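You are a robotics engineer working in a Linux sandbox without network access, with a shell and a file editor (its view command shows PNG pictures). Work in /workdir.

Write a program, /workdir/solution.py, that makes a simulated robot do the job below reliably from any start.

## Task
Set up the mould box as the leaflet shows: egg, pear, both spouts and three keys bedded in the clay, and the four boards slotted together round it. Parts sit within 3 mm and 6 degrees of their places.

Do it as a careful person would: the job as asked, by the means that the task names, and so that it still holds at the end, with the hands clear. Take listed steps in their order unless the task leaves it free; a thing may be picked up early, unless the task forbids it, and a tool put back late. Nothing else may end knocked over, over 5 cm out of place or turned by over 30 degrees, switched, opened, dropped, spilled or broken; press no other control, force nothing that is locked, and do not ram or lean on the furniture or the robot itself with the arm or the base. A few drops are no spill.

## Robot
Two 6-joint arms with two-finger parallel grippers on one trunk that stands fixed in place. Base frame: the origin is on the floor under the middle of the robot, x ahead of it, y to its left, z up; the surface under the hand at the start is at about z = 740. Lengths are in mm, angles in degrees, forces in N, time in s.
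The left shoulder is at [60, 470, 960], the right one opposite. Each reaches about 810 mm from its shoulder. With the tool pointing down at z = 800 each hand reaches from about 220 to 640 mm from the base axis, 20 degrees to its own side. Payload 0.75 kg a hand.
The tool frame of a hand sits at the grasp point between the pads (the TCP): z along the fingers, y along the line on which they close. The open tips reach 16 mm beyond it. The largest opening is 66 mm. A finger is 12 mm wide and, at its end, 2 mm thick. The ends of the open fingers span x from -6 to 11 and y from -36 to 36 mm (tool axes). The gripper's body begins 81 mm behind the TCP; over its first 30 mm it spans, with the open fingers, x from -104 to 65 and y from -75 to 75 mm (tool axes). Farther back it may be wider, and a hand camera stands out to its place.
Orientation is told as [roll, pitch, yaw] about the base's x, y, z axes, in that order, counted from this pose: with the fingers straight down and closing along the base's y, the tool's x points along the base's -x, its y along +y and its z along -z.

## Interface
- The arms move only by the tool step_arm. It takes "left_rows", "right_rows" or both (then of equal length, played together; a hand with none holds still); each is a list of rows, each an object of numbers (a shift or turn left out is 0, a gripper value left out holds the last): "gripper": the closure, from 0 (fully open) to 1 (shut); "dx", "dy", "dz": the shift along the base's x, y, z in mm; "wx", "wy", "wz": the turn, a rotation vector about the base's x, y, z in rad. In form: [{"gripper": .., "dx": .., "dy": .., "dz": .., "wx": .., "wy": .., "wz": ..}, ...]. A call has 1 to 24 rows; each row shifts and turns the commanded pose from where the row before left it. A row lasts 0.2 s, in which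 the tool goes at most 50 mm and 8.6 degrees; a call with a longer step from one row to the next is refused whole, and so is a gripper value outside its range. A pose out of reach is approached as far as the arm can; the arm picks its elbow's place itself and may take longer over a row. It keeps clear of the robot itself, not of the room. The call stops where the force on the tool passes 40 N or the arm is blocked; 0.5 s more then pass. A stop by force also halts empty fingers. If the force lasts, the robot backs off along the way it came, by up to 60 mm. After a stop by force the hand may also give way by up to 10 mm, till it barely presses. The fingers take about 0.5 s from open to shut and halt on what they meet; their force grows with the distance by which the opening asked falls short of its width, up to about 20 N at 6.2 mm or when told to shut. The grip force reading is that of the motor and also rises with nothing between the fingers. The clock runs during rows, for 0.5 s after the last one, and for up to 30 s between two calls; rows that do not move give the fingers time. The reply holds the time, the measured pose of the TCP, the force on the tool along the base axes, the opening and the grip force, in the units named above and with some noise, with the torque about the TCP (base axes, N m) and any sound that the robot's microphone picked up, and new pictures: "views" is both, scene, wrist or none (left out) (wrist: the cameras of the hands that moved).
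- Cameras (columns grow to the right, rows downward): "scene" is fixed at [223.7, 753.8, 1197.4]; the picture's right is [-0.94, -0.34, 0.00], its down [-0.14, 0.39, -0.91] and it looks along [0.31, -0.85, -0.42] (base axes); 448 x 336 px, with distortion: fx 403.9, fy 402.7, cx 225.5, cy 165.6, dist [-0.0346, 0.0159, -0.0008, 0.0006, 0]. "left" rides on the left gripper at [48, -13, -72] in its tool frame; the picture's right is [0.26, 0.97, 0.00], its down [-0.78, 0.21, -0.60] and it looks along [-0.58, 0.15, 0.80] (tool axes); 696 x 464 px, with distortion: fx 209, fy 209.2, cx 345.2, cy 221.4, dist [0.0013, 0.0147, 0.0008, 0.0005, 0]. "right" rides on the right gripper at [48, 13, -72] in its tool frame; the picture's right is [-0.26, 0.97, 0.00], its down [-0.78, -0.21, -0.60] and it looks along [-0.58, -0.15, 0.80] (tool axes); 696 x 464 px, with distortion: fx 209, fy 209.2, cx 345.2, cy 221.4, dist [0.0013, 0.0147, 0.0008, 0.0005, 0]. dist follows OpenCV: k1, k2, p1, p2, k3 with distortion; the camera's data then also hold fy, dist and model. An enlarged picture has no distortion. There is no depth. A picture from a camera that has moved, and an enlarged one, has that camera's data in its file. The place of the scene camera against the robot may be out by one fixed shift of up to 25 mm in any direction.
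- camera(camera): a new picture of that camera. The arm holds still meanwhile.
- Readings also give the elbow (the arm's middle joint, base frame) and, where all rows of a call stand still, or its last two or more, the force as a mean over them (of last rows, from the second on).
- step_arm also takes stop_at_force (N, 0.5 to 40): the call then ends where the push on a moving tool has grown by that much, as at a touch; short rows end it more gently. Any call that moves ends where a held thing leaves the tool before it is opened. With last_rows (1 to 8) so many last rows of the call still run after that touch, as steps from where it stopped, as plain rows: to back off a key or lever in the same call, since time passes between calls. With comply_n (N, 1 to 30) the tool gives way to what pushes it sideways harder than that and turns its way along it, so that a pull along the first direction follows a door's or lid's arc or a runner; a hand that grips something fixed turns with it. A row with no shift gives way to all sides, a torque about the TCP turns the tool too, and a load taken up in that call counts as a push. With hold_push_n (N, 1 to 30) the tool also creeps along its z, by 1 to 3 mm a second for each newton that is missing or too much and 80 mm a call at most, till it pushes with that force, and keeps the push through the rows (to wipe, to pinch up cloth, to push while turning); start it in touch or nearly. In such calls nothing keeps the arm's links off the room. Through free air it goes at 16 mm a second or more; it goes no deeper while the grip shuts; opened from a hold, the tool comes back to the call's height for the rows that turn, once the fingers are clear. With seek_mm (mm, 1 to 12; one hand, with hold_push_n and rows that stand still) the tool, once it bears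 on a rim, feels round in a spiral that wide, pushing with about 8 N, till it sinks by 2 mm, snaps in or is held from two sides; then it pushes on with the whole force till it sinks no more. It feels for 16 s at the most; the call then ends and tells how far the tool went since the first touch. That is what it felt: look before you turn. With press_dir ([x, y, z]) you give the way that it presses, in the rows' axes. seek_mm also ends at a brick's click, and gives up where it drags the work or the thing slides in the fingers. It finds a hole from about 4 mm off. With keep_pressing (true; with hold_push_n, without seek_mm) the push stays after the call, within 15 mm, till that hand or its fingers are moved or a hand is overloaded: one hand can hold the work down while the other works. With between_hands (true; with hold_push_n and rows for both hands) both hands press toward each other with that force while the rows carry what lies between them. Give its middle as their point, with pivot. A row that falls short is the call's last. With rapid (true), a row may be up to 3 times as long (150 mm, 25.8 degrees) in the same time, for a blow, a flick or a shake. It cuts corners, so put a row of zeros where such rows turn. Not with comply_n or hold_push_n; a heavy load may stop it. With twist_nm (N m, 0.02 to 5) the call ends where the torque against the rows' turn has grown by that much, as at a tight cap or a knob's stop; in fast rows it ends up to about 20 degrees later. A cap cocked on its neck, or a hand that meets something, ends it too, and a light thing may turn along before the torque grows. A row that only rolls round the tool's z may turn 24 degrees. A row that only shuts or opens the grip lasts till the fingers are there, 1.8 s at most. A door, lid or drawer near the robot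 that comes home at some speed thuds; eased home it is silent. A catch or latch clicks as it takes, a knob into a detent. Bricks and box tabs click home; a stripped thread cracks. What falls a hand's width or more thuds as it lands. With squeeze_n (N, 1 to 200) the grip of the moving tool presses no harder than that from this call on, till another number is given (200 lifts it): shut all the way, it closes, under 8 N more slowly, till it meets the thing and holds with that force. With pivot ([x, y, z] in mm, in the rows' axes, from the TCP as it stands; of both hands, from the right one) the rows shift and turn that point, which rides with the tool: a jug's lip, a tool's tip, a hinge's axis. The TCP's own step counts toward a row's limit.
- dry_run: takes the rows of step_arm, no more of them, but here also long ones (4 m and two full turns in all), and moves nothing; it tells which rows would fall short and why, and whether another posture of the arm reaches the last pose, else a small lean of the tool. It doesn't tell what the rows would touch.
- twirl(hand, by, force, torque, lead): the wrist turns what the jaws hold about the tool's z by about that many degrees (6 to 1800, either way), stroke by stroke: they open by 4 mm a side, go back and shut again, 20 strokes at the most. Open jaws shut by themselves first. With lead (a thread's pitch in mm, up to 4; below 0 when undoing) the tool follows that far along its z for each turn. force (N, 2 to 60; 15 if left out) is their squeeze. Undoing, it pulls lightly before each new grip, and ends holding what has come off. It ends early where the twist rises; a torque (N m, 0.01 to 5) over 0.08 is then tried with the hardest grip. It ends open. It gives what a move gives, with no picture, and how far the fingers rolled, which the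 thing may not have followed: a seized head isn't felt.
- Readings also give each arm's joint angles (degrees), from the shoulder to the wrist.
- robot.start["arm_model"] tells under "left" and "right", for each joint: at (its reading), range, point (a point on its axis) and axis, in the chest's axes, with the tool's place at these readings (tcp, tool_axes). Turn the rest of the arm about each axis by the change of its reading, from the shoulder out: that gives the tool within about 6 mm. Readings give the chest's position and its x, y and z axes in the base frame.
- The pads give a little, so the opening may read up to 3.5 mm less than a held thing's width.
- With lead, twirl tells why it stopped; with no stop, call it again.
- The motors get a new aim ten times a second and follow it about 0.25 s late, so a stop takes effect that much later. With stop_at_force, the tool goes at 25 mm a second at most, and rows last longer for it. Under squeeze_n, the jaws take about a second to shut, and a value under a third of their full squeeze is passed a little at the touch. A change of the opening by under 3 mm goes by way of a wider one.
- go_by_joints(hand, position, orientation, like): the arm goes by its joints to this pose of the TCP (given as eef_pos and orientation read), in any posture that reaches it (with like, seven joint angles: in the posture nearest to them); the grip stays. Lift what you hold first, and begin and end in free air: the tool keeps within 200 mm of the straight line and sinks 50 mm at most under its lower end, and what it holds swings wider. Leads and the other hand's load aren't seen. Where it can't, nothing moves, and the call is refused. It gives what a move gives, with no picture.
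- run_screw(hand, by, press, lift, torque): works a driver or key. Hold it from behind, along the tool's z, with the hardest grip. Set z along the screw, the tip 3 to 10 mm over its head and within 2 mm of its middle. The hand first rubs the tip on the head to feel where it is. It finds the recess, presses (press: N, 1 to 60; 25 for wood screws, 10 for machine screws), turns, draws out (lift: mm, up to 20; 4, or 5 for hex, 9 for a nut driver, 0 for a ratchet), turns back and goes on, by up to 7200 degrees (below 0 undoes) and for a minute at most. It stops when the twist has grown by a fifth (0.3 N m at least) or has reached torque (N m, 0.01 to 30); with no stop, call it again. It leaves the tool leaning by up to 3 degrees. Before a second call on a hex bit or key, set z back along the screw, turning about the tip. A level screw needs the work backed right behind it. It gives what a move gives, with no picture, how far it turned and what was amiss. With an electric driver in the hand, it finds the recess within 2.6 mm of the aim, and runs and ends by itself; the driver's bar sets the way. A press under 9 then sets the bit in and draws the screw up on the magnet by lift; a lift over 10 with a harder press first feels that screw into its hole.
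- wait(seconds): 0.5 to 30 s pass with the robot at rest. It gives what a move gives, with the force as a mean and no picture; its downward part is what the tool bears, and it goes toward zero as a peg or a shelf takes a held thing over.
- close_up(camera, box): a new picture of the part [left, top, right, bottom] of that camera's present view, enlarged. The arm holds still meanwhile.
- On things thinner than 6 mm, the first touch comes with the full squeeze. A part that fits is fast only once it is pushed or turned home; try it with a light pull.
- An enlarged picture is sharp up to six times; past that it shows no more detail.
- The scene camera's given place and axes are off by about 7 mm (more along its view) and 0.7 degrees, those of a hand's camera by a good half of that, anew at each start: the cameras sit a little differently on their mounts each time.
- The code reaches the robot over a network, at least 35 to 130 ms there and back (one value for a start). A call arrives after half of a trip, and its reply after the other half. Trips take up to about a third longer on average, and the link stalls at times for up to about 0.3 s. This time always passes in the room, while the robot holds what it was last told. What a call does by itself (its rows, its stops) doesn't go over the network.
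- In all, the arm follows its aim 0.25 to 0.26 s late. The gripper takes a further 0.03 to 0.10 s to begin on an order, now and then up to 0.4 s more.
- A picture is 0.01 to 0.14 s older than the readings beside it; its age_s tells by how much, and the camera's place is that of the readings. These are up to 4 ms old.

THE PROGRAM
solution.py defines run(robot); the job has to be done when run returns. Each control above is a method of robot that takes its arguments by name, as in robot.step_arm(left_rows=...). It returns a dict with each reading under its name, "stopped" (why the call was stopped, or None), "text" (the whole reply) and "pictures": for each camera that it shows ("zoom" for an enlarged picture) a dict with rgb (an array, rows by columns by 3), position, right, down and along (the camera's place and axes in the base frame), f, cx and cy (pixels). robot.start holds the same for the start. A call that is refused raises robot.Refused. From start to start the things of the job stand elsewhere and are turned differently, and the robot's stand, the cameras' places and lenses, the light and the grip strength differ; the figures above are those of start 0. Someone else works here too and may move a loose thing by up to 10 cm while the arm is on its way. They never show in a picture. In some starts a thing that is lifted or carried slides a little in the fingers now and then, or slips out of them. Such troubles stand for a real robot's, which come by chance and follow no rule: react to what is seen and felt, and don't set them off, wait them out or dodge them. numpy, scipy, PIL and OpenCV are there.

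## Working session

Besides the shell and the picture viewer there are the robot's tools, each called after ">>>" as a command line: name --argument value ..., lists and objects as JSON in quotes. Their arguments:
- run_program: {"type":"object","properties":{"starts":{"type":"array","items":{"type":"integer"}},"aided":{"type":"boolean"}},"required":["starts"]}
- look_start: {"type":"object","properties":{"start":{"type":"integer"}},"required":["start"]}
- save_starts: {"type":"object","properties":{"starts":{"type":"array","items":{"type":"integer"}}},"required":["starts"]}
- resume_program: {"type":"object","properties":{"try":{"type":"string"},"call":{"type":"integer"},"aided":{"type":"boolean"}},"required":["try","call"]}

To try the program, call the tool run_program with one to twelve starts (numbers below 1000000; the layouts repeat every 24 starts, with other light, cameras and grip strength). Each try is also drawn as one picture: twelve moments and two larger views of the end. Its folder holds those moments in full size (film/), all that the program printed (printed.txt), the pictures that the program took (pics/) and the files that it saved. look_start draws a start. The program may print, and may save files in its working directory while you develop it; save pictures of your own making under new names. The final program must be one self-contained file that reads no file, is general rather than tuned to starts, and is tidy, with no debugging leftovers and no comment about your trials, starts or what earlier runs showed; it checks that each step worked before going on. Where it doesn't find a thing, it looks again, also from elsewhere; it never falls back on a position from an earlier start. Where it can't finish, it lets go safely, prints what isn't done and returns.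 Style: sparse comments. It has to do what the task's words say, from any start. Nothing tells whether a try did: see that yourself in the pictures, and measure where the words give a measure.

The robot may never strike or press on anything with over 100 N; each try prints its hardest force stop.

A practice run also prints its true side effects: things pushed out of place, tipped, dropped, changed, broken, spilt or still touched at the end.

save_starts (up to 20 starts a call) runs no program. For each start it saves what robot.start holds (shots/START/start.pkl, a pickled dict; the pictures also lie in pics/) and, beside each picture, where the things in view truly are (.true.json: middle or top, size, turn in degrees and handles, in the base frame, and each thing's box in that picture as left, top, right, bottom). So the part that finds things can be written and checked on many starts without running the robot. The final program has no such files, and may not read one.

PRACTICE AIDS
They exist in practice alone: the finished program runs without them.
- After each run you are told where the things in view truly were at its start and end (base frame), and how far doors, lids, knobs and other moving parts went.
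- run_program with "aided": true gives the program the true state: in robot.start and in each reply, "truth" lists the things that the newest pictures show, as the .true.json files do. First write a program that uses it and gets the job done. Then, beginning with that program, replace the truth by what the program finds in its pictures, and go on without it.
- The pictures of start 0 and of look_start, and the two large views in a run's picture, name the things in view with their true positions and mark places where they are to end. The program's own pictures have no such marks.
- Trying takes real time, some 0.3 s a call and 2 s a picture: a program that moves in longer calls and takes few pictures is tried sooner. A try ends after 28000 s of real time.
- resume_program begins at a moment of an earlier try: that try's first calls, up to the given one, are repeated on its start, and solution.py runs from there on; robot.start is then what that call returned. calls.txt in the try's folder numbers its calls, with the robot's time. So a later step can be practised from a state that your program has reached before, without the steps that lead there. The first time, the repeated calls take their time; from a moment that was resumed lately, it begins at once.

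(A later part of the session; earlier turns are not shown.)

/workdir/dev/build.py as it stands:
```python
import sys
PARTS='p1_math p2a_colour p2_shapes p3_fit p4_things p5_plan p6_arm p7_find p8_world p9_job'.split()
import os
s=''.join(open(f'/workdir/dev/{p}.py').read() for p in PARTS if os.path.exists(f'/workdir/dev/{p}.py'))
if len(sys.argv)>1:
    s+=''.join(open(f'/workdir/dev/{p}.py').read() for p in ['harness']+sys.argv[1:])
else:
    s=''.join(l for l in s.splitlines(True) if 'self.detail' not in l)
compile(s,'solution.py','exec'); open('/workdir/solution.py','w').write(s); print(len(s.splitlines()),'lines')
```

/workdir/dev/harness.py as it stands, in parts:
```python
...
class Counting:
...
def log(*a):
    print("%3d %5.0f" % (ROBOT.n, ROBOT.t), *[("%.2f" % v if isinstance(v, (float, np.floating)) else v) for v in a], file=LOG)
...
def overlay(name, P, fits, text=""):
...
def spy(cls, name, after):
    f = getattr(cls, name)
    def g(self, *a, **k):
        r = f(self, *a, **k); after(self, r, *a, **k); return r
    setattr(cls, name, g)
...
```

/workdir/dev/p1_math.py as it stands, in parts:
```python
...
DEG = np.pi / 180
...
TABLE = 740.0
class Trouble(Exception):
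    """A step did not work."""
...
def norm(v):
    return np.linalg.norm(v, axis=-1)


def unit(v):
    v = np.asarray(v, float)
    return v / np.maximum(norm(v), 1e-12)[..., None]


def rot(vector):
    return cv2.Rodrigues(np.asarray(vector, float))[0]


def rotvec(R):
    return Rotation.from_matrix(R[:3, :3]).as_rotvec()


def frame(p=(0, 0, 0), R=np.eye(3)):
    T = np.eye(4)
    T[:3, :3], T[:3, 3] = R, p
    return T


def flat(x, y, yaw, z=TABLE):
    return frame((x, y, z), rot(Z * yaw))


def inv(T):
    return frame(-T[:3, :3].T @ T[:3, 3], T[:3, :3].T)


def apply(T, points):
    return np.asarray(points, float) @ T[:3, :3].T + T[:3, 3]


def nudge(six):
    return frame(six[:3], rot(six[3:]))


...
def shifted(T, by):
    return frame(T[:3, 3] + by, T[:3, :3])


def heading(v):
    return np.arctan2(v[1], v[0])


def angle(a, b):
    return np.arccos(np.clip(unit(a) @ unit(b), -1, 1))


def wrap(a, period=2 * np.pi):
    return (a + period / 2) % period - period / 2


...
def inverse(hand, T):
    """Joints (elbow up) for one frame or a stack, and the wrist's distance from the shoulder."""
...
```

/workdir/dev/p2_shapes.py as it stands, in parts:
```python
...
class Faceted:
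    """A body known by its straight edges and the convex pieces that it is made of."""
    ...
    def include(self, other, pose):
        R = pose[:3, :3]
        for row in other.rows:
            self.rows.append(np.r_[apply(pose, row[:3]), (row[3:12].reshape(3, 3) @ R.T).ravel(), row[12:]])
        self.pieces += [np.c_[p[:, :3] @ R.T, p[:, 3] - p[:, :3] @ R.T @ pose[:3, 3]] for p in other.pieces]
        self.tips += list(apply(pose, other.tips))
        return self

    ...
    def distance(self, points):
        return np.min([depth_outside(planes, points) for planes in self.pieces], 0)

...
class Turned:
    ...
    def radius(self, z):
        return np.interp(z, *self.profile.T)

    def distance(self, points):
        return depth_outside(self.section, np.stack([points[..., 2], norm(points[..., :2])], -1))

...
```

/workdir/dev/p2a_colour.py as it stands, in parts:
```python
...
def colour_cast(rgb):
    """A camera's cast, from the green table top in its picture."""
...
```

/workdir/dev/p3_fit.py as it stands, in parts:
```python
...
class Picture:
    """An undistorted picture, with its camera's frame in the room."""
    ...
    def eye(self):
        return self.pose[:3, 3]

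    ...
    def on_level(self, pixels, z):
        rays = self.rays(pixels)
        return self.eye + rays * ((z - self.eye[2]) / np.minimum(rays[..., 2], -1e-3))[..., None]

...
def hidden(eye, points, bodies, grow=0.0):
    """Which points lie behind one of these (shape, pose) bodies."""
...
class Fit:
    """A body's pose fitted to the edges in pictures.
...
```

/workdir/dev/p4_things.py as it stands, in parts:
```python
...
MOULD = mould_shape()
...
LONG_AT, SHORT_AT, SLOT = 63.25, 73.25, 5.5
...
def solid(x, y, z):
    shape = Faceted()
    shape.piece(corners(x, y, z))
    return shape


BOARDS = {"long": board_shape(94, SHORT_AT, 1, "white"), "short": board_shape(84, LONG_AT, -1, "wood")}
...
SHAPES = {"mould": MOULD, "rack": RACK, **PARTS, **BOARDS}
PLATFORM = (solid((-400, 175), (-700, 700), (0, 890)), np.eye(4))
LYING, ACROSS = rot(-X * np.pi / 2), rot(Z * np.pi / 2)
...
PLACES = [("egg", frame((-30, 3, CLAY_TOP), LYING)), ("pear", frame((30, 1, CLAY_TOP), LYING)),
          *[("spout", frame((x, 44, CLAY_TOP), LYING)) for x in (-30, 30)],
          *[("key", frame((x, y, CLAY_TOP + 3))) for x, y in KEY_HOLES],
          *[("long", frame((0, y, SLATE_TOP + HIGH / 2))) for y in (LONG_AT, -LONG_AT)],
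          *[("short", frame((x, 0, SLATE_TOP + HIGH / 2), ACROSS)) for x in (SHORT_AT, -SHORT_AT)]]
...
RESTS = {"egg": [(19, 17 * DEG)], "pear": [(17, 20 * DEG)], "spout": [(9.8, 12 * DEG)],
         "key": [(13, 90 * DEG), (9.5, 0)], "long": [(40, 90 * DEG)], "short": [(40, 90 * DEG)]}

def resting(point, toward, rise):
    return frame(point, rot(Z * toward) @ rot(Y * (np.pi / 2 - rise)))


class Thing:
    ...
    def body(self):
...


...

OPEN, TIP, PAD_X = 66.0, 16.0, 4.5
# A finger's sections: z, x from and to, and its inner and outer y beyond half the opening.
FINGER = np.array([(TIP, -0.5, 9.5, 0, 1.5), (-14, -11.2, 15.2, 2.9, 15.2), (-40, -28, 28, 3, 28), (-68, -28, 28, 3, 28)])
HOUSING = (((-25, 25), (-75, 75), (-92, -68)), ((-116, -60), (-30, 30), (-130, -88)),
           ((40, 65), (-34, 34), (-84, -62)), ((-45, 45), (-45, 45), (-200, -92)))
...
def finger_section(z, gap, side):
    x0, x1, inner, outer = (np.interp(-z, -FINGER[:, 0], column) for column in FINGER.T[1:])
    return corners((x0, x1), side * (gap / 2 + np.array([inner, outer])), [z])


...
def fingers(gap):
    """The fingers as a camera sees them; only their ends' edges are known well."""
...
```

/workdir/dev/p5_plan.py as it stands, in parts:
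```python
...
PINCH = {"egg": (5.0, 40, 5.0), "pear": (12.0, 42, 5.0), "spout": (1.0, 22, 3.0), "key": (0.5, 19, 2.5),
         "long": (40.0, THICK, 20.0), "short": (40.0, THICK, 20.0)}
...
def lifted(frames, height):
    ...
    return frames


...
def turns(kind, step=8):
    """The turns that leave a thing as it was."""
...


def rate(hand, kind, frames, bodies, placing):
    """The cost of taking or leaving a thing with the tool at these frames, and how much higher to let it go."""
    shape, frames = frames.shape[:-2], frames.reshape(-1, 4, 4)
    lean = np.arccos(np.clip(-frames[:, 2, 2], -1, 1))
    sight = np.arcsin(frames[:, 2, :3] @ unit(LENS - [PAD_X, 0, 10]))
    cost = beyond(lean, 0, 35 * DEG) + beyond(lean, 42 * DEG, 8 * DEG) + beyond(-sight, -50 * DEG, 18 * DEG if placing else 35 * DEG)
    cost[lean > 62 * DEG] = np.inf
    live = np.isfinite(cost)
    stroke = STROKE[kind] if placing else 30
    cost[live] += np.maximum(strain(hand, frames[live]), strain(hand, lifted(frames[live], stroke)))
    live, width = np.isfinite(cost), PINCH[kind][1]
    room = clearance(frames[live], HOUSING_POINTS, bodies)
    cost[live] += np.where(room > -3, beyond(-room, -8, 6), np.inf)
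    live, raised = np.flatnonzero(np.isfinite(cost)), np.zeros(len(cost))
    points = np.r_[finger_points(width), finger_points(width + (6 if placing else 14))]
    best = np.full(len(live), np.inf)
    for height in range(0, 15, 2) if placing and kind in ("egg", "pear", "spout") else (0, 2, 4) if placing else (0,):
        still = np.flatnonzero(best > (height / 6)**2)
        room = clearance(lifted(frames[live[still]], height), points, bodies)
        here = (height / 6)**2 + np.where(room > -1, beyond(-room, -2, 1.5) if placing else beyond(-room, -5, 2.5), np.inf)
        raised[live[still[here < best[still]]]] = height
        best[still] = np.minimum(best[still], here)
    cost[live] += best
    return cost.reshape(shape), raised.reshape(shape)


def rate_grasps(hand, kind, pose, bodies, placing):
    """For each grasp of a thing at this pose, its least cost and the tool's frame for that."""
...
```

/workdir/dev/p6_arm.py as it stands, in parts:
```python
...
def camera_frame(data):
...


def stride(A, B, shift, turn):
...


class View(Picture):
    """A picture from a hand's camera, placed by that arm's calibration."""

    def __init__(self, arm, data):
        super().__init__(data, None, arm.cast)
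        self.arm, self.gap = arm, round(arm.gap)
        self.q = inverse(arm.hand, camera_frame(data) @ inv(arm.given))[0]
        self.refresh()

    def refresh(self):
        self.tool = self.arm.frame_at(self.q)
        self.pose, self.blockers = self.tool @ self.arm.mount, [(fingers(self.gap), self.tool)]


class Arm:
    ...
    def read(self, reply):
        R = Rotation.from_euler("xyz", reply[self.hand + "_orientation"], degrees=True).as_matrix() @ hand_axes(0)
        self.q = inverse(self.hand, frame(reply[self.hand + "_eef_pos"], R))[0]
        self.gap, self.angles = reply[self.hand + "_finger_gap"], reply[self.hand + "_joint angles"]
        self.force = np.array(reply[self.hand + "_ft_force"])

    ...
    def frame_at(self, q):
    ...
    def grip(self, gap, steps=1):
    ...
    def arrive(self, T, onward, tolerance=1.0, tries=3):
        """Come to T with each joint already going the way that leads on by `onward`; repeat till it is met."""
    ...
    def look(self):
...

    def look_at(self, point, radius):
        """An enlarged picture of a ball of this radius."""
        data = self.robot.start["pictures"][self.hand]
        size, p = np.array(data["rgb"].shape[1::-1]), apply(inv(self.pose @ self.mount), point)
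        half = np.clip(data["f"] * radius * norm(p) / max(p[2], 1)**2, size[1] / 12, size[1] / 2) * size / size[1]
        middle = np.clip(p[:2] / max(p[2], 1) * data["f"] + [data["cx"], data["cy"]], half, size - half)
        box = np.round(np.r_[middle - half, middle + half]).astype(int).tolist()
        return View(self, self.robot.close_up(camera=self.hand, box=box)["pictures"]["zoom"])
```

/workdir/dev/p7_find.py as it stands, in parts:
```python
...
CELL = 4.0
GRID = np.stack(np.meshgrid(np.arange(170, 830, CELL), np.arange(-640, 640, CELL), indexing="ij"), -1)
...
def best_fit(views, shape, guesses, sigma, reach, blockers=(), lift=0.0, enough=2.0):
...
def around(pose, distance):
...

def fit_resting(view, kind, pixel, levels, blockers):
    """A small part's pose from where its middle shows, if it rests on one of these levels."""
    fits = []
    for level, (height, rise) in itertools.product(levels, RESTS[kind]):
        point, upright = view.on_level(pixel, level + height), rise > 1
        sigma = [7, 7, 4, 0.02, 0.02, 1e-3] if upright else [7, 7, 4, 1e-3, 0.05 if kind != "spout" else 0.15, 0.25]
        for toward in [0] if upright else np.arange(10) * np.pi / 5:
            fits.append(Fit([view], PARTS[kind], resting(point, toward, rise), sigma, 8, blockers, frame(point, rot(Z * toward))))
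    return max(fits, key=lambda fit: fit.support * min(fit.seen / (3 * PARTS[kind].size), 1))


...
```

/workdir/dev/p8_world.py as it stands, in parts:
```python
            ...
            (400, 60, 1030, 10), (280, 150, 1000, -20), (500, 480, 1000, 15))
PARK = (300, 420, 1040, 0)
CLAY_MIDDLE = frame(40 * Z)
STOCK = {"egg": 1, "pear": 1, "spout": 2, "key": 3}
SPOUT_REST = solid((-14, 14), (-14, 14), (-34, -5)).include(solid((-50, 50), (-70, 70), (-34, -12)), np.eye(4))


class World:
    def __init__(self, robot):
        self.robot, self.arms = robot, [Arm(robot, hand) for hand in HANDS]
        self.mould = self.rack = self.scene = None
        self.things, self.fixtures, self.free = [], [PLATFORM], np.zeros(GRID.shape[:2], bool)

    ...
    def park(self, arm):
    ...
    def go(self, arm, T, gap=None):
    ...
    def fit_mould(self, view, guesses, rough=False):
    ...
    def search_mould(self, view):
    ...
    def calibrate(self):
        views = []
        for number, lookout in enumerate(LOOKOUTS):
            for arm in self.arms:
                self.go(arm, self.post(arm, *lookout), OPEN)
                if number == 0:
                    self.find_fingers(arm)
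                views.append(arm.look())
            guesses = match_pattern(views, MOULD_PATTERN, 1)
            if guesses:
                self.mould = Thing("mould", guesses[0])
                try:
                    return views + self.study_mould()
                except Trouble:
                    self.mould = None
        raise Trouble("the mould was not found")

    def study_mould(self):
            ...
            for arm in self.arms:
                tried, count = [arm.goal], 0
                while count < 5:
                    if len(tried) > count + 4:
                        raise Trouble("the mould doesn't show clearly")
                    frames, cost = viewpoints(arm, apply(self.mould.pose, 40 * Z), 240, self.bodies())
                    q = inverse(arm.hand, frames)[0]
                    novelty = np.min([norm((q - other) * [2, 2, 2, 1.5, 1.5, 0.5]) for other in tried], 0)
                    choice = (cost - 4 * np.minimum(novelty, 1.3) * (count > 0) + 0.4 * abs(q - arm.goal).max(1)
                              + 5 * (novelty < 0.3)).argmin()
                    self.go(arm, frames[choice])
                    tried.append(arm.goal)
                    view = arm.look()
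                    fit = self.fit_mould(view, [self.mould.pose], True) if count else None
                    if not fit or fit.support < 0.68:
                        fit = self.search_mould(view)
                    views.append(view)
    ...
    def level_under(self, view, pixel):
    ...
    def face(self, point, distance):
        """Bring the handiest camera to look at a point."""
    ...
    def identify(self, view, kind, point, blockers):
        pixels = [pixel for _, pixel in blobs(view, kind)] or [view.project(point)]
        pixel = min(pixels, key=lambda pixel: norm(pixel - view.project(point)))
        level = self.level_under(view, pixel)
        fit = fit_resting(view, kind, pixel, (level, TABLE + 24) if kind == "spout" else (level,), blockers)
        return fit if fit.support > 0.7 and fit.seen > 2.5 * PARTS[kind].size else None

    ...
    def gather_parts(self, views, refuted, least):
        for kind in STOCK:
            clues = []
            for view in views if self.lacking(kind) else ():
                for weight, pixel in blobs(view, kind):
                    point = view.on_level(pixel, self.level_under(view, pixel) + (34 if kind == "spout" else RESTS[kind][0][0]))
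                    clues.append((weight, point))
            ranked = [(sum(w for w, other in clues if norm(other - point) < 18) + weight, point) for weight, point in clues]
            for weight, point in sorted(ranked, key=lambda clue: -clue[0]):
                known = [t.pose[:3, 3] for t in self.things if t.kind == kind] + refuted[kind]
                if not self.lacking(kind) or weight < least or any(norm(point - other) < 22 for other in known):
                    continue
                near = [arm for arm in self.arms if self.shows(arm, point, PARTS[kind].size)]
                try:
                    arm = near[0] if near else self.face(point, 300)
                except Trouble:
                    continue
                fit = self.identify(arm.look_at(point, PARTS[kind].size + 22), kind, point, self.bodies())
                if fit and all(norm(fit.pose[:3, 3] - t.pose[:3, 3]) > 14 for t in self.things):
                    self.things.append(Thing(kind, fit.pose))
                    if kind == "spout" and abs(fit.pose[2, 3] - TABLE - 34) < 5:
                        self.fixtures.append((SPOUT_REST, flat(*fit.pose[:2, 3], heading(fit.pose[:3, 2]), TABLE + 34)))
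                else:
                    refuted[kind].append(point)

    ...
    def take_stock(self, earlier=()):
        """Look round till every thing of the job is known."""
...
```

View /workdir/v/a.png

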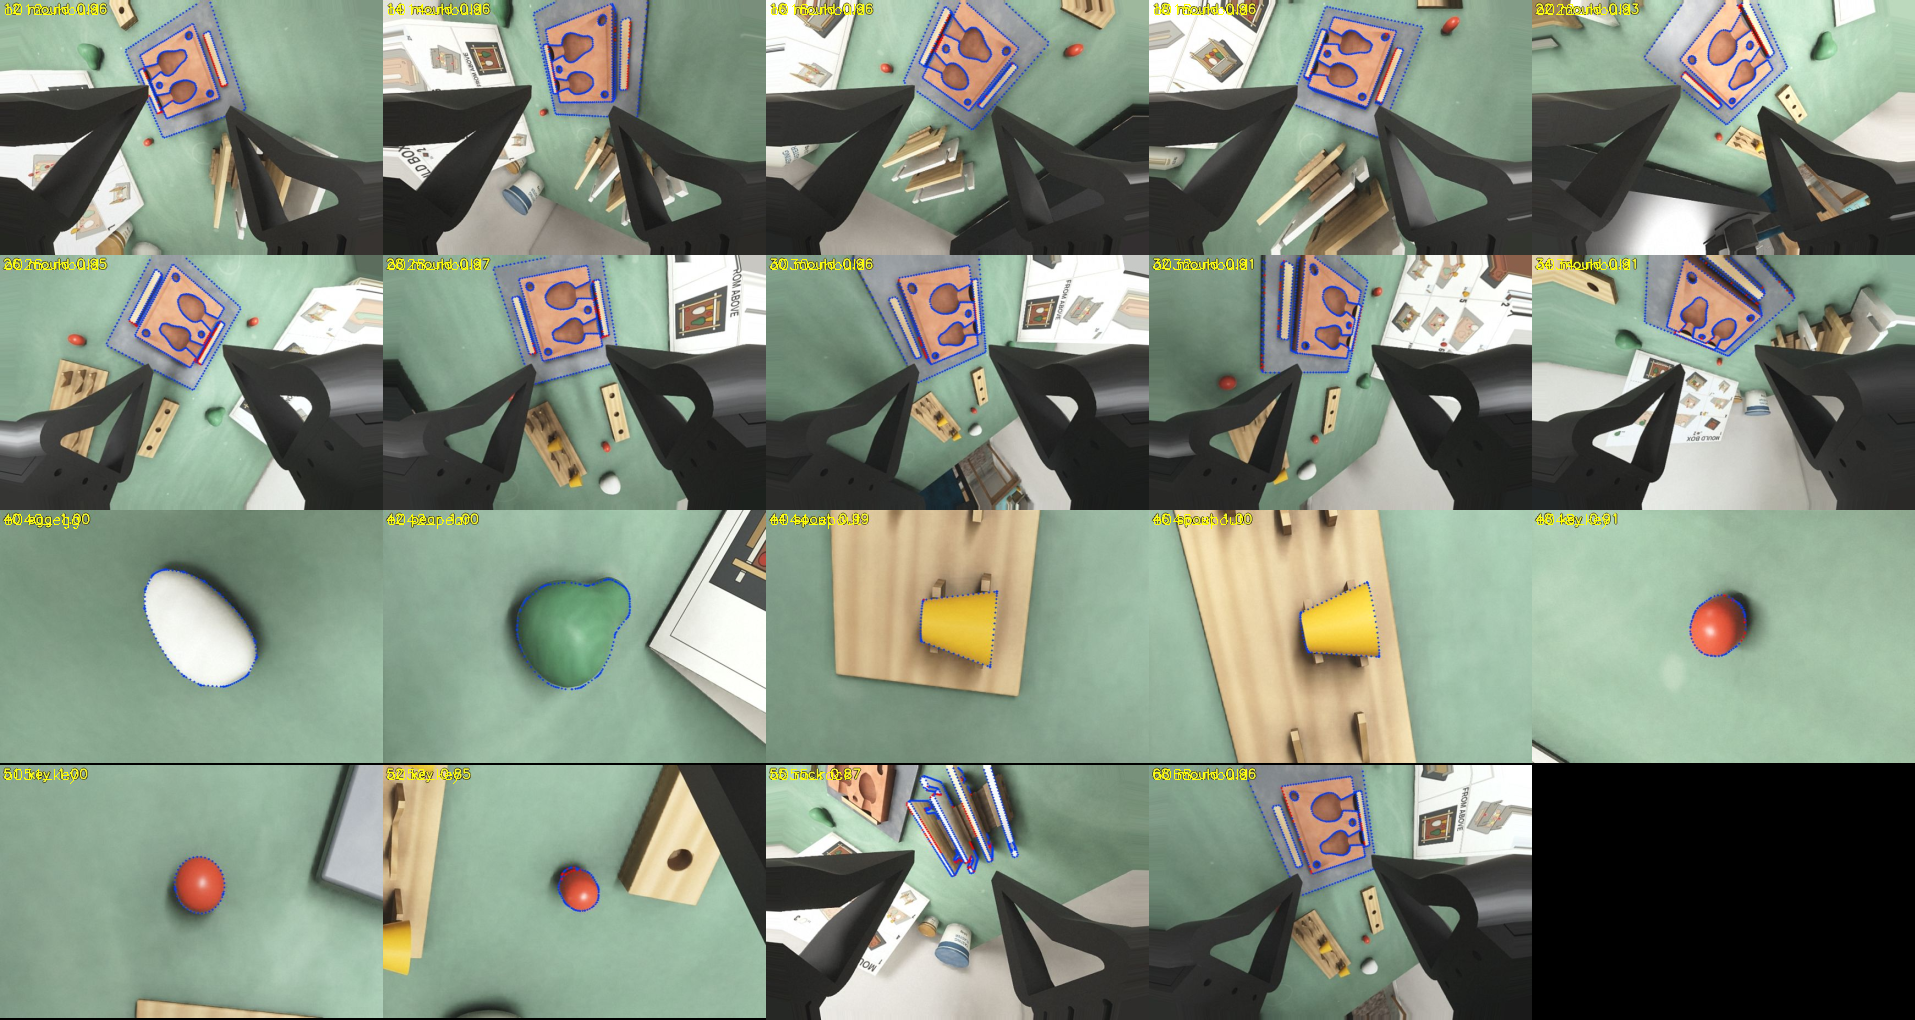

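```bash
cd /workdir; python3 - <<'E'
s=open('dev/p4_things.py').read()
s=s.replace("OPEN, TIP, PAD_X = 66.0, 16.0, 4.5","OPEN, TIP, PAD_X = 66.0, 16.0, 2.8")
s=s.replace("[(TIP, -0.5, 9.5, 0, 1.5), (-14, -11.2, 15.2, 2.9, 15.2), (-40, -28, 28, 3, 28), (-68, -28, 28, 3, 28)]","[(TIP, -2.3, 7.9, 0, 1.5), (-14.6, -13.2, 13.7, 3, 15.5), (-40, -29, 28, 3, 28), (-68, -29, 28, 3, 28)]")
s=s.replace("side * (gap / 2 + np.array([inner, outer]))","side * (0.51 * gap + np.array([inner, outer]))")
s+='''HOUSING_SHAPE = functools.reduce(lambda shape, box: shape.include(solid(*box), np.eye(4)), HOUSING, Faceted())
'''
open('dev/p4_things.py','w').write(s)

s=open('dev/p6_arm.py').read()
i=s.index('    def look_at')
s=s[:i]+'''    def look_at(self, point, radius):
        return View(self, enlarge(self.robot, self.hand, self.pose @ self.mount, point, radius))
'''
s=s.replace('''class View(Picture):''','''def enlarge(robot, camera, pose, point, radius):
    """An enlarged picture of a ball of this radius."""
    data = robot.start["pictures"][camera]
    size, p = np.array(data["rgb"].shape[1::-1]), apply(inv(pose), point)
    half = np.clip(data["f"] * radius * norm(p) / max(p[2], 1)**2, size[1] / 12, size[1] / 2) * size / size[1]
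    middle = np.clip(p[:2] / max(p[2], 1) * data["f"] + [data["cx"], data["cy"]], half, size - half)
    return robot.close_up(camera=camera, box=np.round(np.r_[middle - half, middle + half]).astype(int).tolist())["pictures"]["zoom"]


class View(Picture):''')
s=s.replace('''self.force = np.array(reply[self.hand + "_ft_force"])''','''self.force = np.array(reply[self.hand + "_ft_force"]); self.moment = np.array(reply[self.hand + "_moment"])''')
open('dev/p6_arm.py','w').write(s)

s=open('dev/p7_find.py').read()
s=s.replace("[7, 7, 4, 0.02, 0.02, 1e-3] if upright else [7, 7, 4, 1e-3, 0.05 if kind != \"spout\" else 0.15, 0.25]","[7, 7, 1, 0.01, 0.01, 1e-3] if upright else [7, 7, 1, 1e-3, 0.03, 0.25]")
s=s.replace('''def fit_resting(view, kind, pixel, levels, blockers):
    """A small part's pose from where its middle shows, if it rests on one of these levels."""
    fits = []
    for level, (height, rise) in itertools.product(levels, RESTS[kind]):
        point, upright = view.on_level(pixel, level + height), rise > 1''','''def fit_resting(view, kind, pixel, level, blockers):
    """A small part's pose from where its middle shows, if it rests on this level or, for a spout, on its stand."""
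    fits = []
    for height, rise in RESTS[kind] + [(SPOUT_HIGH, 0)] * (kind == "spout" and level == TABLE):
        point, upright = view.on_level(pixel, level + height), rise > 1''')
open('dev/p7_find.py','w').write(s)

s=open('dev/p4_things.py').read()
s=s.replace('''

def resting(''','''SPOUT_HIGH = 34.0
SPOUT_STAND = solid((-14, 14), (-14, 14), (0, 29)).include(solid((-50, 50), (-70, 70), (0, 22)), np.eye(4))


def resting(''')
open('dev/p4_things.py','w').write(s)

s=open('dev/p8_world.py').read()
s=s.replace('''SPOUT_REST = solid((-14, 14), (-14, 14), (-34, -5)).include(solid((-50, 50), (-70, 70), (-34, -12)), np.eye(4))
''','')
s=s.replace("PARK = (300, 420, 1040, 0)","PARK = (330, 450, 1150, 15)")
s=s.replace('''        level = self.level_under(view, pixel)
        fit = fit_resting(view, kind, pixel, (level, TABLE + 24) if kind == "spout" else (level,), blockers)
''','''        fit = fit_resting(view, kind, pixel, self.level_under(view, pixel), blockers)
''')
s=s.replace('''abs(fit.pose[2, 3] - TABLE - 34) < 5:
                        self.fixtures.append((SPOUT_REST, flat(*fit.pose[:2, 3], heading(fit.pose[:3, 2]), TABLE + 34)))''','''abs(fit.pose[2, 3] - TABLE - SPOUT_HIGH) < 4:
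                        self.fixtures.append((SPOUT_STAND, flat(*fit.pose[:2, 3], heading(fit.pose[:3, 2]))))''')
s=s.replace('(34 if kind == "spout"','(SPOUT_HIGH if kind == "spout"')
s=s.replace("+ 0.4 * abs(q - arm.goal).max(1)","+ 0.4 * abs(q - arm.goal).max(1)**2")
s=s.replace('''            for arm in self.arms:
                self.park(arm)
        finally''','''        finally''')
s=s.replace('''        self.mould = self.rack = self.scene = None
''','''        self.mould = self.rack = None
        data = robot.start["pictures"]["scene"]
        self.scene, self.scene_cast, self.scene_known = camera_frame(data), colour_cast(data["rgb"]), False
''')
s+='''
    # Close looks

    def from_aside(self, mould):
        """The fixed camera's picture of the mould, placed so that the mould has this pose; none if it's hidden."""
        data = enlarge(self.robot, "scene", self.scene, apply(mould, 55 * Z), 85 if self.scene_known else 130)
        picture = Picture(data, self.scene, self.scene_cast)
        picture.blockers = [(shape, arm.pose) for arm in self.arms for shape in (fingers(round(arm.gap)), HOUSING_SHAPE)]
        fit = self.fit_mould(picture, [mould], False) if self.scene_known else self.fit_mould(picture, around(mould, 20), True)
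        if fit.support < 0.6 or fit.seen < 350:
            return []
        self.scene = picture.pose = mould @ inv(fit.pose) @ picture.pose
        self.scene_known = True
        return [picture]

    def sight_mould(self, view):
        """The mould's pose as this view has it."""
        fit = self.fit_mould(view, around(self.mould.pose, 4))
        if fit.support < 0.6:
            fit = max([fit, self.fit_mould(view, around(self.mould.pose, 25), True), self.search_mould(view) or fit],
                      key=lambda fit: fit.support)
        if fit.support < 0.55 or fit.seen < 150:
            raise Trouble("the mould doesn't show clearly")
        if stride(fit.pose, self.mould.pose, 4, 2 * DEG) > 1:
            pose = flat(*fit.pose[:2, 3], heading(fit.pose[:3, 0]))
            for thing in self.things:
                if thing.place is not None:
                    thing.pose = pose @ inv(self.mould.pose) @ thing.pose
            self.mould.pose = pose
        return fit.pose

    def fit_held(self, arm, views):
        """Update how the hand holds its thing."""
        thing, tool = arm.held, arm.pose
        about = tool @ frame((PAD_X, 0, TIP - 3))
        guess = tool @ inv(arm.grasp)
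        sigma = [1.5, 0.6, 1.5, 0.03, 0.03, 0.03] if thing.kind in BOARDS else [2, 0.7, 2, 0.04, 0.05, 0.08]
        best = Fit(views, thing.shape, guess, sigma, 5, self.bodies(), about)
        for slide in np.array([(0, 0, 0), (0, 0, 0.2), (0, 0, -0.2), (0, 5, 0), (5, 0, 0), (-5, 0, 0), (0, 0, 0.45), (0, 0, -0.45)]):
            if best.support < 0.8:
                start = about @ nudge(np.array([slide[0], 0, slide[1], 0, slide[2], 0])) @ inv(about) @ guess
                fit = Fit(views, thing.shape, start, np.multiply(sigma, [2, 1, 2, 2, 3, 2]), 10, self.bodies(), about)
                best = fit if fit.support > best.support + 0.04 else best
        if best.support < 0.5:
            raise Trouble(f"the {thing.kind} doesn't show in the hand")
        thing.pose, arm.grasp = best.pose, inv(best.pose) @ tool
        return best

    def refit(self, arm, thing):
        """Look again at a thing that is to be picked up."""
        others = self.bodies(thing)
        if thing.kind in BOARDS:
            fit = best_fit([arm.look()], thing.shape, around(thing.pose, 6), [3, 2, 1, 0.03, 0.005, 0.02], 8, others, enough=0.75)
            fit = fit if fit.support > 0.55 else None
        else:
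            view = arm.look_at(thing.pose[:3, 3], thing.shape.size + 22)
            fit = self.identify(view, thing.kind, thing.pose[:3, 3], others)
            if not fit or fit.support < 0.9:
                local = Fit([view], thing.shape, thing.pose, [3, 3, 3, 0.08, 0.08, 1e-3], 6, others)
                fit = local if local.support > (fit.support if fit else 0.7) else fit
        if not fit:
            self.things.remove(thing)
            raise Trouble(f"the {thing.kind} is not where it was")
        thing.pose = nearest_turn(thing.kind, fit.pose, thing.pose)
'''
open('dev/p8_world.py','w').write(s)

s=open('dev/p5_plan.py').read()
s=s.replace('''def rate(hand''','''def nearest_turn(kind, pose, like):
    options = pose @ turns(kind, 1)
    return options[(options[:, :3, :3] * like[:3, :3]).sum((1, 2)).argmax()]


def backed(T, distance):
    return T @ frame(-distance * Z)


def rate(hand''')
open('dev/p5_plan.py','w').write(s)
E
cat > dev/p9_job.py <<'E'


# --------------------------------------------------------------------- the job

REGRASP = 5.0
# The way down into a place: (outward, up) from it, first the hover and then each stage.
DESCENT = {"key": [(0, 16), (0, 4), (0, 0)],
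           "long": [(1.5, 52), (1.5, 26), (-1.6, 19), (-1.2, 9), (-0.3, -2)],
           "short": [(0.6, 88), (0.6, 44), (0.6, 32), (0.8, 21), (0.3, -2)]}


def misplacement(thing, place):
    """How far a thing is from its place, in shift and in turn."""
    pose = nearest_turn(thing.kind, thing.pose, place)
    return norm(pose[:3, 3] - place[:3, 3]), norm(rotvec(pose[:3, :3] @ place[:3, :3].T))


class Job(World):

    # Planning

    def spots(self, kind):
        """Poses on free table in which a thing can be left for a new grip."""
        free = self.free.copy()
        for shape, pose in self.bodies():
            free &= shape.distance(apply(inv(pose), np.dstack([GRID, np.full(free.shape, TABLE + 10)]))) > 6
        room = cv2.distanceTransform(np.uint8(free), cv2.DIST_L2, 5) * CELL
        poses = []
        for wanted in ((330, 0), (400, -220), (400, 220)):
            for height, rise in RESTS[kind]:
                for toward in np.arange(0, 180, 30) if kind in BOARDS else [0] if rise > 1 else np.arange(0, 360, 30):
                    along = rot(Z * toward * DEG)[:2, 0] / CELL
                    offsets = np.linspace(-90, 90, 7) if kind in BOARDS else [0]
                    least = np.min([np.roll(room, np.round(along * d).astype(int), (0, 1)) for d in offsets], 0)
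                    cost = norm(GRID - wanted) + 1e4 * (least < (22 if kind in BOARDS else PARTS[kind].size + 22))
                    if cost.min() < 200:
                        at = np.r_[GRID[np.unravel_index(cost.argmin(), cost.shape)], TABLE + height]
                        poses.append(resting(at, toward * DEG, rise))
        return poses

    def stations(self, index, aside):
        """Where a thing may go next, its place first: the poses, each grasp's cost there, and the cost from there on."""
        kind, place = PLACES[index]
        bodies = self.bodies(self.occupant(index))
        poses = [self.mould.pose @ place] + (self.spots(kind) if aside else [])
        table = np.array([np.concatenate([rate_grasps(arm.hand, kind, pose, bodies, True)[0] for arm in self.arms]) for pose in poses])
        legs = (table[:, None] + table).min(-1) + REGRASP
        onward = np.r_[0, legs[1:, 0]]
        onward[1:] = (legs + onward)[1:].min(1)
        return poses, table, onward

    def occupant(self, index):
        return next((thing for thing in self.things if thing.place == index), None)

    def plan(self, index):
        """The hand, the thing and the tool's frame to take it with, and the stations for its way."""
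        kind = PLACES[index][0]
        things = [self.occupant(index)] if self.occupant(index) else [t for t in self.things if t.kind == kind and t.place is None]
        if not things:
            raise Trouble(f"no {kind} was found")
        picks = [[rate_grasps(arm.hand, kind, thing.pose, self.bodies(thing), False) for arm in self.arms] for thing in things]
        costs, frames = (np.array([np.concatenate([rated[k] for rated in pick]) for pick in picks]) for k in (0, 1))
        for aside in (False, True):
            stations = _, table, onward = self.stations(index, aside)
            total = costs + (table + onward[:, None]).min(0)
            if total.min() < REGRASP + 4:
                break
        if not np.isfinite(total.min()):
            raise Trouble(f"no way to bring the {kind} to its place")
        which, grasp = np.unravel_index(total.argmin(), total.shape)
        self.planned = total.min()
        return self.arms[2 * grasp // total.shape[1]], things[which], frames[which, grasp], stations

    def delivery(self, arm, poses, onward):
        """For the grip as it is: the best station's number, the thing's turn there and how much higher to let go."""
        kind = arm.held.kind
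        frames = np.array(poses)[:, None] @ turns(kind, 4) @ arm.grasp
        cost, raised = rate(arm.hand, kind, frames, self.bodies(), True)
        cost = cost + onward[:, None] + 0.15 * abs(inverse(arm.hand, frames)[0] - arm.goal).max(-1)
        station, turn = np.unravel_index(cost.argmin(), cost.shape)
        return cost.min(), station, turns(kind, 4)[turn], raised[station, turn]

    # Handling

    def check_grip(self, arm):
        width = PINCH[arm.held.kind][1]
        if not 0.6 * width - 1 < arm.gap < 1.2 * width + 4:
            raise Trouble(f"the {arm.held.kind} is not in the hand")

    def pick(self, arm, thing, T):
        kind, grasp = thing.kind, inv(thing.pose) @ T
        self.go(arm, backed(T, 60), PINCH[kind][1] + (24 if kind in BOARDS else 14))
        self.refit(arm, thing)
        if stride(thing.pose @ grasp, T, 15, 12 * DEG) > 1:
            raise Trouble(f"the {kind} has moved")
        T = thing.pose @ grasp
        arm.move(backed(T, 42))
        arm.arrive(backed(T, 30), T[:3, 2], 2.0)
        arm.move(T, step=5)
        grasp = inv(thing.pose) @ arm.pose
        middle = inv(grasp) @ np.r_[grasp[:3, 3] * [kind in BOARDS, 0, 1], 1]
        arm.grip(0, 4)
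        arm.held, arm.grasp, thing.place = thing, grasp @ frame(middle[1] * Y), None
        self.check_grip(arm)
        arm.move(lifted(arm.pose, 30), step=4)
        self.check_grip(arm)
        self.fit_held(arm, [arm.look() if kind in BOARDS else arm.look_at(apply(arm.pose, 10 * Z), thing.shape.size + 10)])

    def release(self, arm):
        thing = arm.held
        thing.pose, arm.held = arm.pose @ inv(arm.grasp), None
        arm.grip(arm.gap + (16 if thing.kind in BOARDS else 8), 2)
        arm.move(backed(arm.pose, 12), step=3, hold=0)
        arm.move(backed(arm.target, 45), step=12, gap=OPEN)

    def lower(self, arm, stages):
        """Go down stage by stage; false if the thing meets something on the way."""
        for T in stages:
            arm.move(T, step=2.5)
            self.lag = arm.pose[2, 3] - T[2, 3]
            if self.lag > 4.5:
                return False
        return True

    def set_aside(self, arm, pose, raised):
        standing = abs(pose[2, 2]) > 0.9
        self.go(arm, lifted(pose @ arm.grasp, 25))
        self.check_grip(arm)
        self.fit_held(arm, [arm.look()])
        T = lifted(pose @ arm.grasp, -1.5 if standing else max(raised, 1))
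        arm.arrive(lifted(T, 14), -Z, 2.0, 2)
        self.lower(arm, [T])
        self.release(arm)

    def aim_for(self, index, mould):
        """A place's pose; for a short board, that of the slots as they stand."""
        kind, place = PLACES[index]
        if kind == "short":
            side = np.sign(place[0, 3])
            poses = [inv(self.mould.pose) @ t.pose for t in self.things if t.kind == "long" and t.place is not None]
            ends = [apply(pose, (side * np.sign(pose[0, 0]) * SHORT_AT, 0, 20)) for pose in poses]
            if len(ends) == 2:
                ends = [np.r_[side * max(side * x, SHORT_AT - 0.3), y, place[2, 3]] for x, y, _ in ends]
                place = frame(np.mean(ends, 0), rot(Z * wrap(heading(ends[1] - ends[0]) - np.pi / 2, np.pi)) @ ACROSS)
        return mould @ place

    def insert(self, arm, index, turn, raised):
        thing, (kind, place) = arm.held, PLACES[index]
        way = DESCENT.get(kind, [(0, raised + 10), (0, raised)])
        outward = self.mould.pose[:3, :3] @ unit(place[:3, 3] * [1, 1, 0])

        def tools(mould):
            T = self.aim_for(index, mould) @ turn @ arm.grasp
            return [shifted(T, out * outward + up * Z) for out, up in way]

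        self.go(arm, lifted(tools(self.mould.pose)[0], 0 if kind == "short" else 8))
        failures, settled = 0, False
        for _ in range(12):
            self.check_grip(arm)
            view = arm.look()
            mould = self.sight_mould(view)
            if kind in PARTS and not settled:
                view = arm.look_at(apply(arm.pose, 10 * Z), thing.shape.size + 10)
            self.fit_held(arm, [view] + self.from_aside(mould))
            hover, *stages = tools(mould)
            miss = (arm.pose @ inv(arm.grasp))[:3, 3] - (hover @ inv(arm.grasp))[:3, 3]
            self.miss = miss, stride(arm.pose, hover, np.inf, DEG)
            if not settled or norm(miss[:2]) > 1.2 or abs(miss[2]) > 2.5 or stride(arm.pose, hover, np.inf, 2.5 * DEG) > 1:
                arm.arrive(hover, -Z, 0.6, 4)
                settled = True
            elif self.lower(arm, stages):
                self.release(arm)
                thing.place = index
                return
            else:
                arm.move(hover, step=4)
                failures, settled = failures + 1, False
                if failures == 3:
                    break
        raise Trouble(f"the {kind} doesn't go into its place")

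    def inspect(self, arm, thing):
        """Measure a thing that has been put in its place."""
        view = arm.look()
        mould = self.sight_mould(view)
        guess = nearest_turn(thing.kind, mould @ PLACES[thing.place][1], thing.pose)
        if thing.kind in PARTS:
            view = arm.look_at(guess[:3, 3], thing.shape.size + 15)
        views, move = [view] + self.from_aside(mould), mould @ inv(self.mould.pose)
        others = [(shape, move @ pose) for shape, pose in self.bodies(thing)]
        if thing.kind in PARTS:
            others = [(MOULD, lifted(mould, -1) )] + [body for body in others if body[0] is not MOULD]
        sigma = [2, 2, 2, 0.05, 0.05, 1e-3] if thing.kind in PARTS else [2, 1, 2, 0.02, 0.015, 0.01]
        fit = best_fit(views, thing.shape, [guess, lifted(guess, 5), thing.pose], sigma, 6, others, enough=0.85)
        thing.pose = inv(move) @ fit.pose
        shift, turn = misplacement(thing, self.mould.pose @ PLACES[thing.place][1])
        self.verdict = fit, views
        return fit.support > 0.5 and shift < 2.7 and turn < 5.5 * DEG

    def fill(self, index):
        for attempt in range(8):
            try:
                arm, thing, T, (poses, _, onward) = self.plan(index)
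                self.pick(arm, thing, T)
                cost, station, turn, raised = self.delivery(arm, poses, onward)
                if not np.isfinite(cost):
                    poses, _, onward = self.stations(index, True)
                    cost, station, turn, raised = self.delivery(arm, poses, onward)
                if station:
                    self.set_aside(arm, poses[station] @ turn, raised)
                else:
                    self.insert(arm, index, turn, raised)
                    self.inspect(arm, thing)
                    return True
            except Trouble as trouble:
                print(trouble); log("TROUBLE", trouble)
                if any(arm.held for arm in self.arms):
                    raise
                if any(map(self.lacking, STOCK)):
                    self.take_stock()
E
cat >> dev/harness.py <<'E'
MOVES = []
def _s(self, r, path, **k): MOVES.append((ROBOT.n, self.hand, self.aim, self.q, self.goal, self.way, self.trim, self.force, self.moment))
spy(Arm, "follow", _s)
def _s(self, r, T, onward, *a):
    ms = [m for m in MOVES[-4:] if np.allclose(m[4], self.goal)]
    log("arrive", r, *[self.frame_at(m[3])[:3, 3] - T[:3, 3] for m in ms], "way", self.way, "trim", np.round(self.trim / DEG, 2).tolist())
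spy(Arm, "arrive", _s)
def _s(self, r, arm, views):
    for i, v in enumerate(views): overlay("held%d" % i, v, [r])
    one = Fit(views[:1], arm.held.shape, r.pose, [2, 2, 2, .05, .05, .05], 3, self.bodies())
    G = inv(arm.grasp); log("held", arm.held.kind, len(views), r.support, r.seen, "gap", arm.gap, "at", G[:3, 3], "axis", np.round(G[:3, 2], 3).tolist(), "shift", r.shift / [1, 1, 1, DEG, DEG, DEG], "one", one.pose[:3, 3] - r.pose[:3, 3], angle(one.pose[:3, 2], r.pose[:3, 2]) / DEG)
    keep("held", arm.held.kind, views, r.pose, self)
spy(World, "fit_held", _s)
KEPT = []
def keep(what, kind, views, pose, w):
    KEPT.append((what, kind, ROBOT.n, [(cv2.imencode(".png", v.rgb.clip(0, 255).astype("u1"))[1], v.focal, v.centre, v.pose, v.cast, getattr(v, "gap", None), getattr(v, "tool", None), [(a.pose, round(a.gap)) for a in w.arms]) for v in views], pose, w.mould.pose, [(t.kind, t.pose, t.place) for t in w.things]))
def _s(self, r, arm, thing): log("refit", thing.kind, thing.pose[:3, 3])
spy(World, "refit", _s)
def tool(T): return "at %s lean %.0f to %.0f camx %.0f" % (T[:3, 3], np.arccos(-T[2, 2]) / DEG, heading(T[:3, 2]) / DEG, heading(T[:3, 0]) / DEG)
def _s(self, r, index): log("=== plan", index, r[1].kind, r[0].hand, "cost", self.planned, len(r[3][0]), tool(r[2]))
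spy(Job, "plan", _s)
def _s(self, r, arm, poses, onward): log("delivery", r[0], "station", r[1], "raised", r[3], tool(poses[r[1]] @ r[2] @ arm.grasp))
spy(Job, "delivery", _s)
def _s(self, r, arm, stages):
    ms = MOVES[-len(stages):]
    log("lower", r, "miss", getattr(self, "miss", None), *[(arm.frame_at(m[3])[:3, 3] - arm.frame_at(m[4])[:3, 3]) for m in ms], "F", arm.force)
spy(Job, "lower", _s)
def _s(self, r, arm, thing):
    fit, views = self.verdict
    for i, v in enumerate(views): overlay("set%d" % i, v, [fit])
    P = self.mould.pose @ PLACES[thing.place][1]; M = self.mould.pose[:3, :3]
    t = "set %s %s %.2f off %s turn %.1f" % (thing.kind, r, fit.support, M.T @ (thing.pose[:3, 3] - P[:3, 3]), misplacement(thing, P)[1] / DEG)
    log(t, len(views)); keep("set", thing.kind, views, fit.pose, self)
spy(Job, "inspect", _s)
class Pk(pickle.Pickler):
    def persistent_id(s, o):
        if o is ROBOT: return "ROBOT"
        if isinstance(o, (Faceted, Turned)):
            for k, v in [*SHAPES.items(), ("stand", SPOUT_STAND), ("platform", PLATFORM[0])]:
                if o is v: return "shape " + k
        if isinstance(o, type) and o.__name__ in ("Job", "Arm", "Thing"): return "class " + o.__name__
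class Upk(pickle.Unpickler):
    def persistent_load(s, k):
        return ROBOT if k == "ROBOT" else globals()[k[6:]] if k[:5] == "class" else {**SHAPES, "stand": SPOUT_STAND, "platform": PLATFORM[0]}[k[6:]]
def checkpoint(job, name):
    job.verdict = None
    with open("state_%s.pkl" % name, "wb") as f: Pk(f).dump((job, ROBOT.n))
    log("checkpoint", name)
def finish():
    pickle.dump(KEPT, open("kept.pkl", "wb")); pickle.dump(MOVES, open("moves.pkl", "wb"))
E
cat > dev/x_all.py <<'E'

def run(robot):
    global ROBOT
    ROBOT = robot = Counting(robot)
    job = Job(robot); t0 = _time.process_time()
    try:
        job.take_stock(job.calibrate())
        for index in range(len(PLACES)):
            checkpoint(job, index)
            job.fill(index)
        for arm in job.arms: job.park(arm)
        job.face(apply(job.mould.pose, 40 * Z), 280).look()
    finally:
        print(robot.n, robot.t, robot.pics, "cpu", round(_time.process_time() - t0)); finish()
E
python3 dev/build.py x_all
```

```text
1684 lines
```

>>> run_program --starts '[15,7]'

```text
start 15: the program crashed; ended at 608 s after 382 calls; force stops 0; side effects: mld long is still touched; picture: runs/017_start15/film.png
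truly, at the start (base frame, mm): mould board middle [432.0, -28.0, 763.0], turned 89.0 degrees; clay egg middle [404.0, -392.0, 759.0], turned -27.0 degrees; pouring spout middle [465.0, -297.0, 774.0], turned -79.0 degrees; clay pear middle [677.0, -341.0, 757.0], turned -175.0 degrees; pouring spout middle [485.0, -405.0, 774.0], turned -79.0 degrees; mould key middle [653.0, -155.0, 753.0], turned -47.0 degrees; mould key middle [556.0, -183.0, 753.0], turned -166.0 degrees; mould key middle [641.0, -443.0, 753.0], turned -102.0 degrees; long board middle [390.0, 223.0, 788.0], turned -94.0 degrees; short board middle [436.0, 220.0, 788.0], turned -94.0 degrees; long board middle [482.0, 217.0, 788.0], turned -94.0 degrees; short board middle [528.0, 214.0, 788.0], turned -94.0 degrees; model rest middle [456.0, -324.0, 755.0], turned -79.0 degrees; key block middle [605.0, -285.0, 748.0], turned -90.0 degrees; board rack middle [459.0, 219.0, 754.0], turned -94.0 degrees
truly, at the end (base frame, mm): mould board middle [433.0, -27.0, 763.0], turned 89.0 degrees; clay egg middle [430.0, -57.0, 786.0], turned 87.0 degrees; pouring spout middle [376.0, -56.0, 784.0], turned 86.0 degrees; clay pear middle [433.0, 3.0, 786.0], turned 89.0 degrees; pouring spout middle [377.0, 4.0, 784.0], turned 89.0 degrees; mould key middle [475.0, -82.0, 790.0], turned -7.0 degrees; mould key middle [478.0, 26.0, 790.0], turned -170.0 degrees; mould key middle [389.0, -26.0, 790.0], turned -12.0 degrees; long board middle [368.0, -22.0, 847.0], turned -91.0 degrees; short board middle [433.0, 220.0, 788.0], turned -95.0 degrees; long board middle [479.0, 217.0, 788.0], turned -95.0 degrees; short board middle [524.0, 213.0, 788.0], turned -95.0 degrees; board rack middle [456.0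, 219.0, 754.0], turned -95.0 degrees; model rest middle [455.0, -328.0, 755.0], turned -80.0 degrees; key block middle [605.0, -285.0, 748.0], turned -90.0 degrees
no key was found
the long doesn't go into its place
382 608.2 150 cpu 45
Traceback (most recent call last):
  File "solution.py", line 1680, in run
    job.fill(index)
    ~~~~~~~~^^^^^^^
  File "solution.py", line 1567, in fill
    self.insert(arm, index, turn, raised)
    ~~~~~~~~~~~^^^^^^^^^^^^^^^^^^^^^^^^^^
  File "solution.py", line 1535, in insert
    raise Trouble(f"the {kind} doesn't go into its place")
<run_path>.Trouble: the long doesn't go into its place

start 7: the program crashed; ended at 257 s after 152 calls; force stops 0; side effects: mld spout is still touched; picture: runs/017_start7/film.png
truly, at the start (base frame, mm): mould board middle [471.0, -107.0, 763.0], turned -90.0 degrees; clay egg middle [645.0, -321.0, 759.0], turned -40.0 degrees; pouring spout middle [444.0, -342.0, 774.0], turned -89.0 degrees; clay pear middle [375.0, -241.0, 757.0], turned 171.0 degrees; pouring spout middle [446.0, -452.0, 774.0], turned -89.0 degrees; mould key middle [627.0, 85.0, 753.0], turned -116.0 degrees; mould key middle [676.0, -207.0, 753.0], turned -95.0 degrees; mould key middle [625.0, -184.0, 753.0], turned -124.0 degrees; long board middle [345.0, 173.0, 788.0], turned -93.0 degrees; short board middle [391.0, 171.0, 788.0], turned -93.0 degrees; long board middle [437.0, 168.0, 788.0], turned -93.0 degrees; short board middle [483.0, 166.0, 788.0], turned -93.0 degrees; board rack middle [414.0, 170.0, 754.0], turned -93.0 degrees; model rest middle [431.0, -367.0, 755.0], turned -89.0 degrees; key block middle [555.0, -335.0, 748.0], turned -90.0 degrees
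truly, at the end (base frame, mm): mould board middle [471.0, -107.0, 763.0], turned -90.0 degrees; clay egg middle [474.0, -77.0, 786.0], turned -90.0 degrees; pouring spout middle [514.0, -136.0, 800.0], turned -81.0 degrees; clay pear middle [472.0, -137.0, 786.0], turned -93.0 degrees; pouring spout middle [526.0, -77.0, 783.0], turned -90.0 degrees; mould key middle [627.0, 85.0, 753.0], turned -116.0 degrees; mould key middle [676.0, -207.0, 753.0], turned -95.0 degrees; mould key middle [625.0, -184.0, 753.0], turned -124.0 degrees; long board middle [345.0, 173.0, 788.0], turned -93.0 degrees; short board middle [391.0, 171.0, 788.0], turned -93.0 degrees; long board middle [437.0, 168.0, 788.0], turned -93.0 degrees; short board middle [483.0, 166.0, 788.0], turned -93.0 degrees; key block middle [555.0, -335.0, 748.0], turned -90.0 degrees; model rest middle [428.0, -369.0, 755.0], turned -89.0 degrees; leaflet middle [834.0, -123.0, 873.0], turned -91.0 degrees; board rack middle [414.0, 170.0, 754.0], turned -93.0 degrees
the spout doesn't show in the hand
152 257.2 63 cpu 29
Traceback (most recent call last):
  File "solution.py", line 1680, in run
    job.fill(index)
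    ~~~~~~~~^^^^^^^
  File "solution.py", line 1567, in fill
    self.insert(arm, index, turn, raised)
    ~~~~~~~~~~~^^^^^^^^^^^^^^^^^^^^^^^^^^
  File "solution.py", line 1519, in insert
    self.fit_held(arm, [view] + self.from_aside(mould))
    ~~~~~~~~~~~~~^^^^^^^^^^^^^^^^^^^^^^^^^^^^^^^^^^^^^^
  File "solution.py", line 1607, in g
    r = f(self, *a, **k); after(self, r, *a, **k); return r
  File "solution.py", line 1336, in fit_held
    raise Trouble(f"the {thing.kind} doesn't show in the hand")
<run_path>.Trouble: the spout doesn't show in the hand
```

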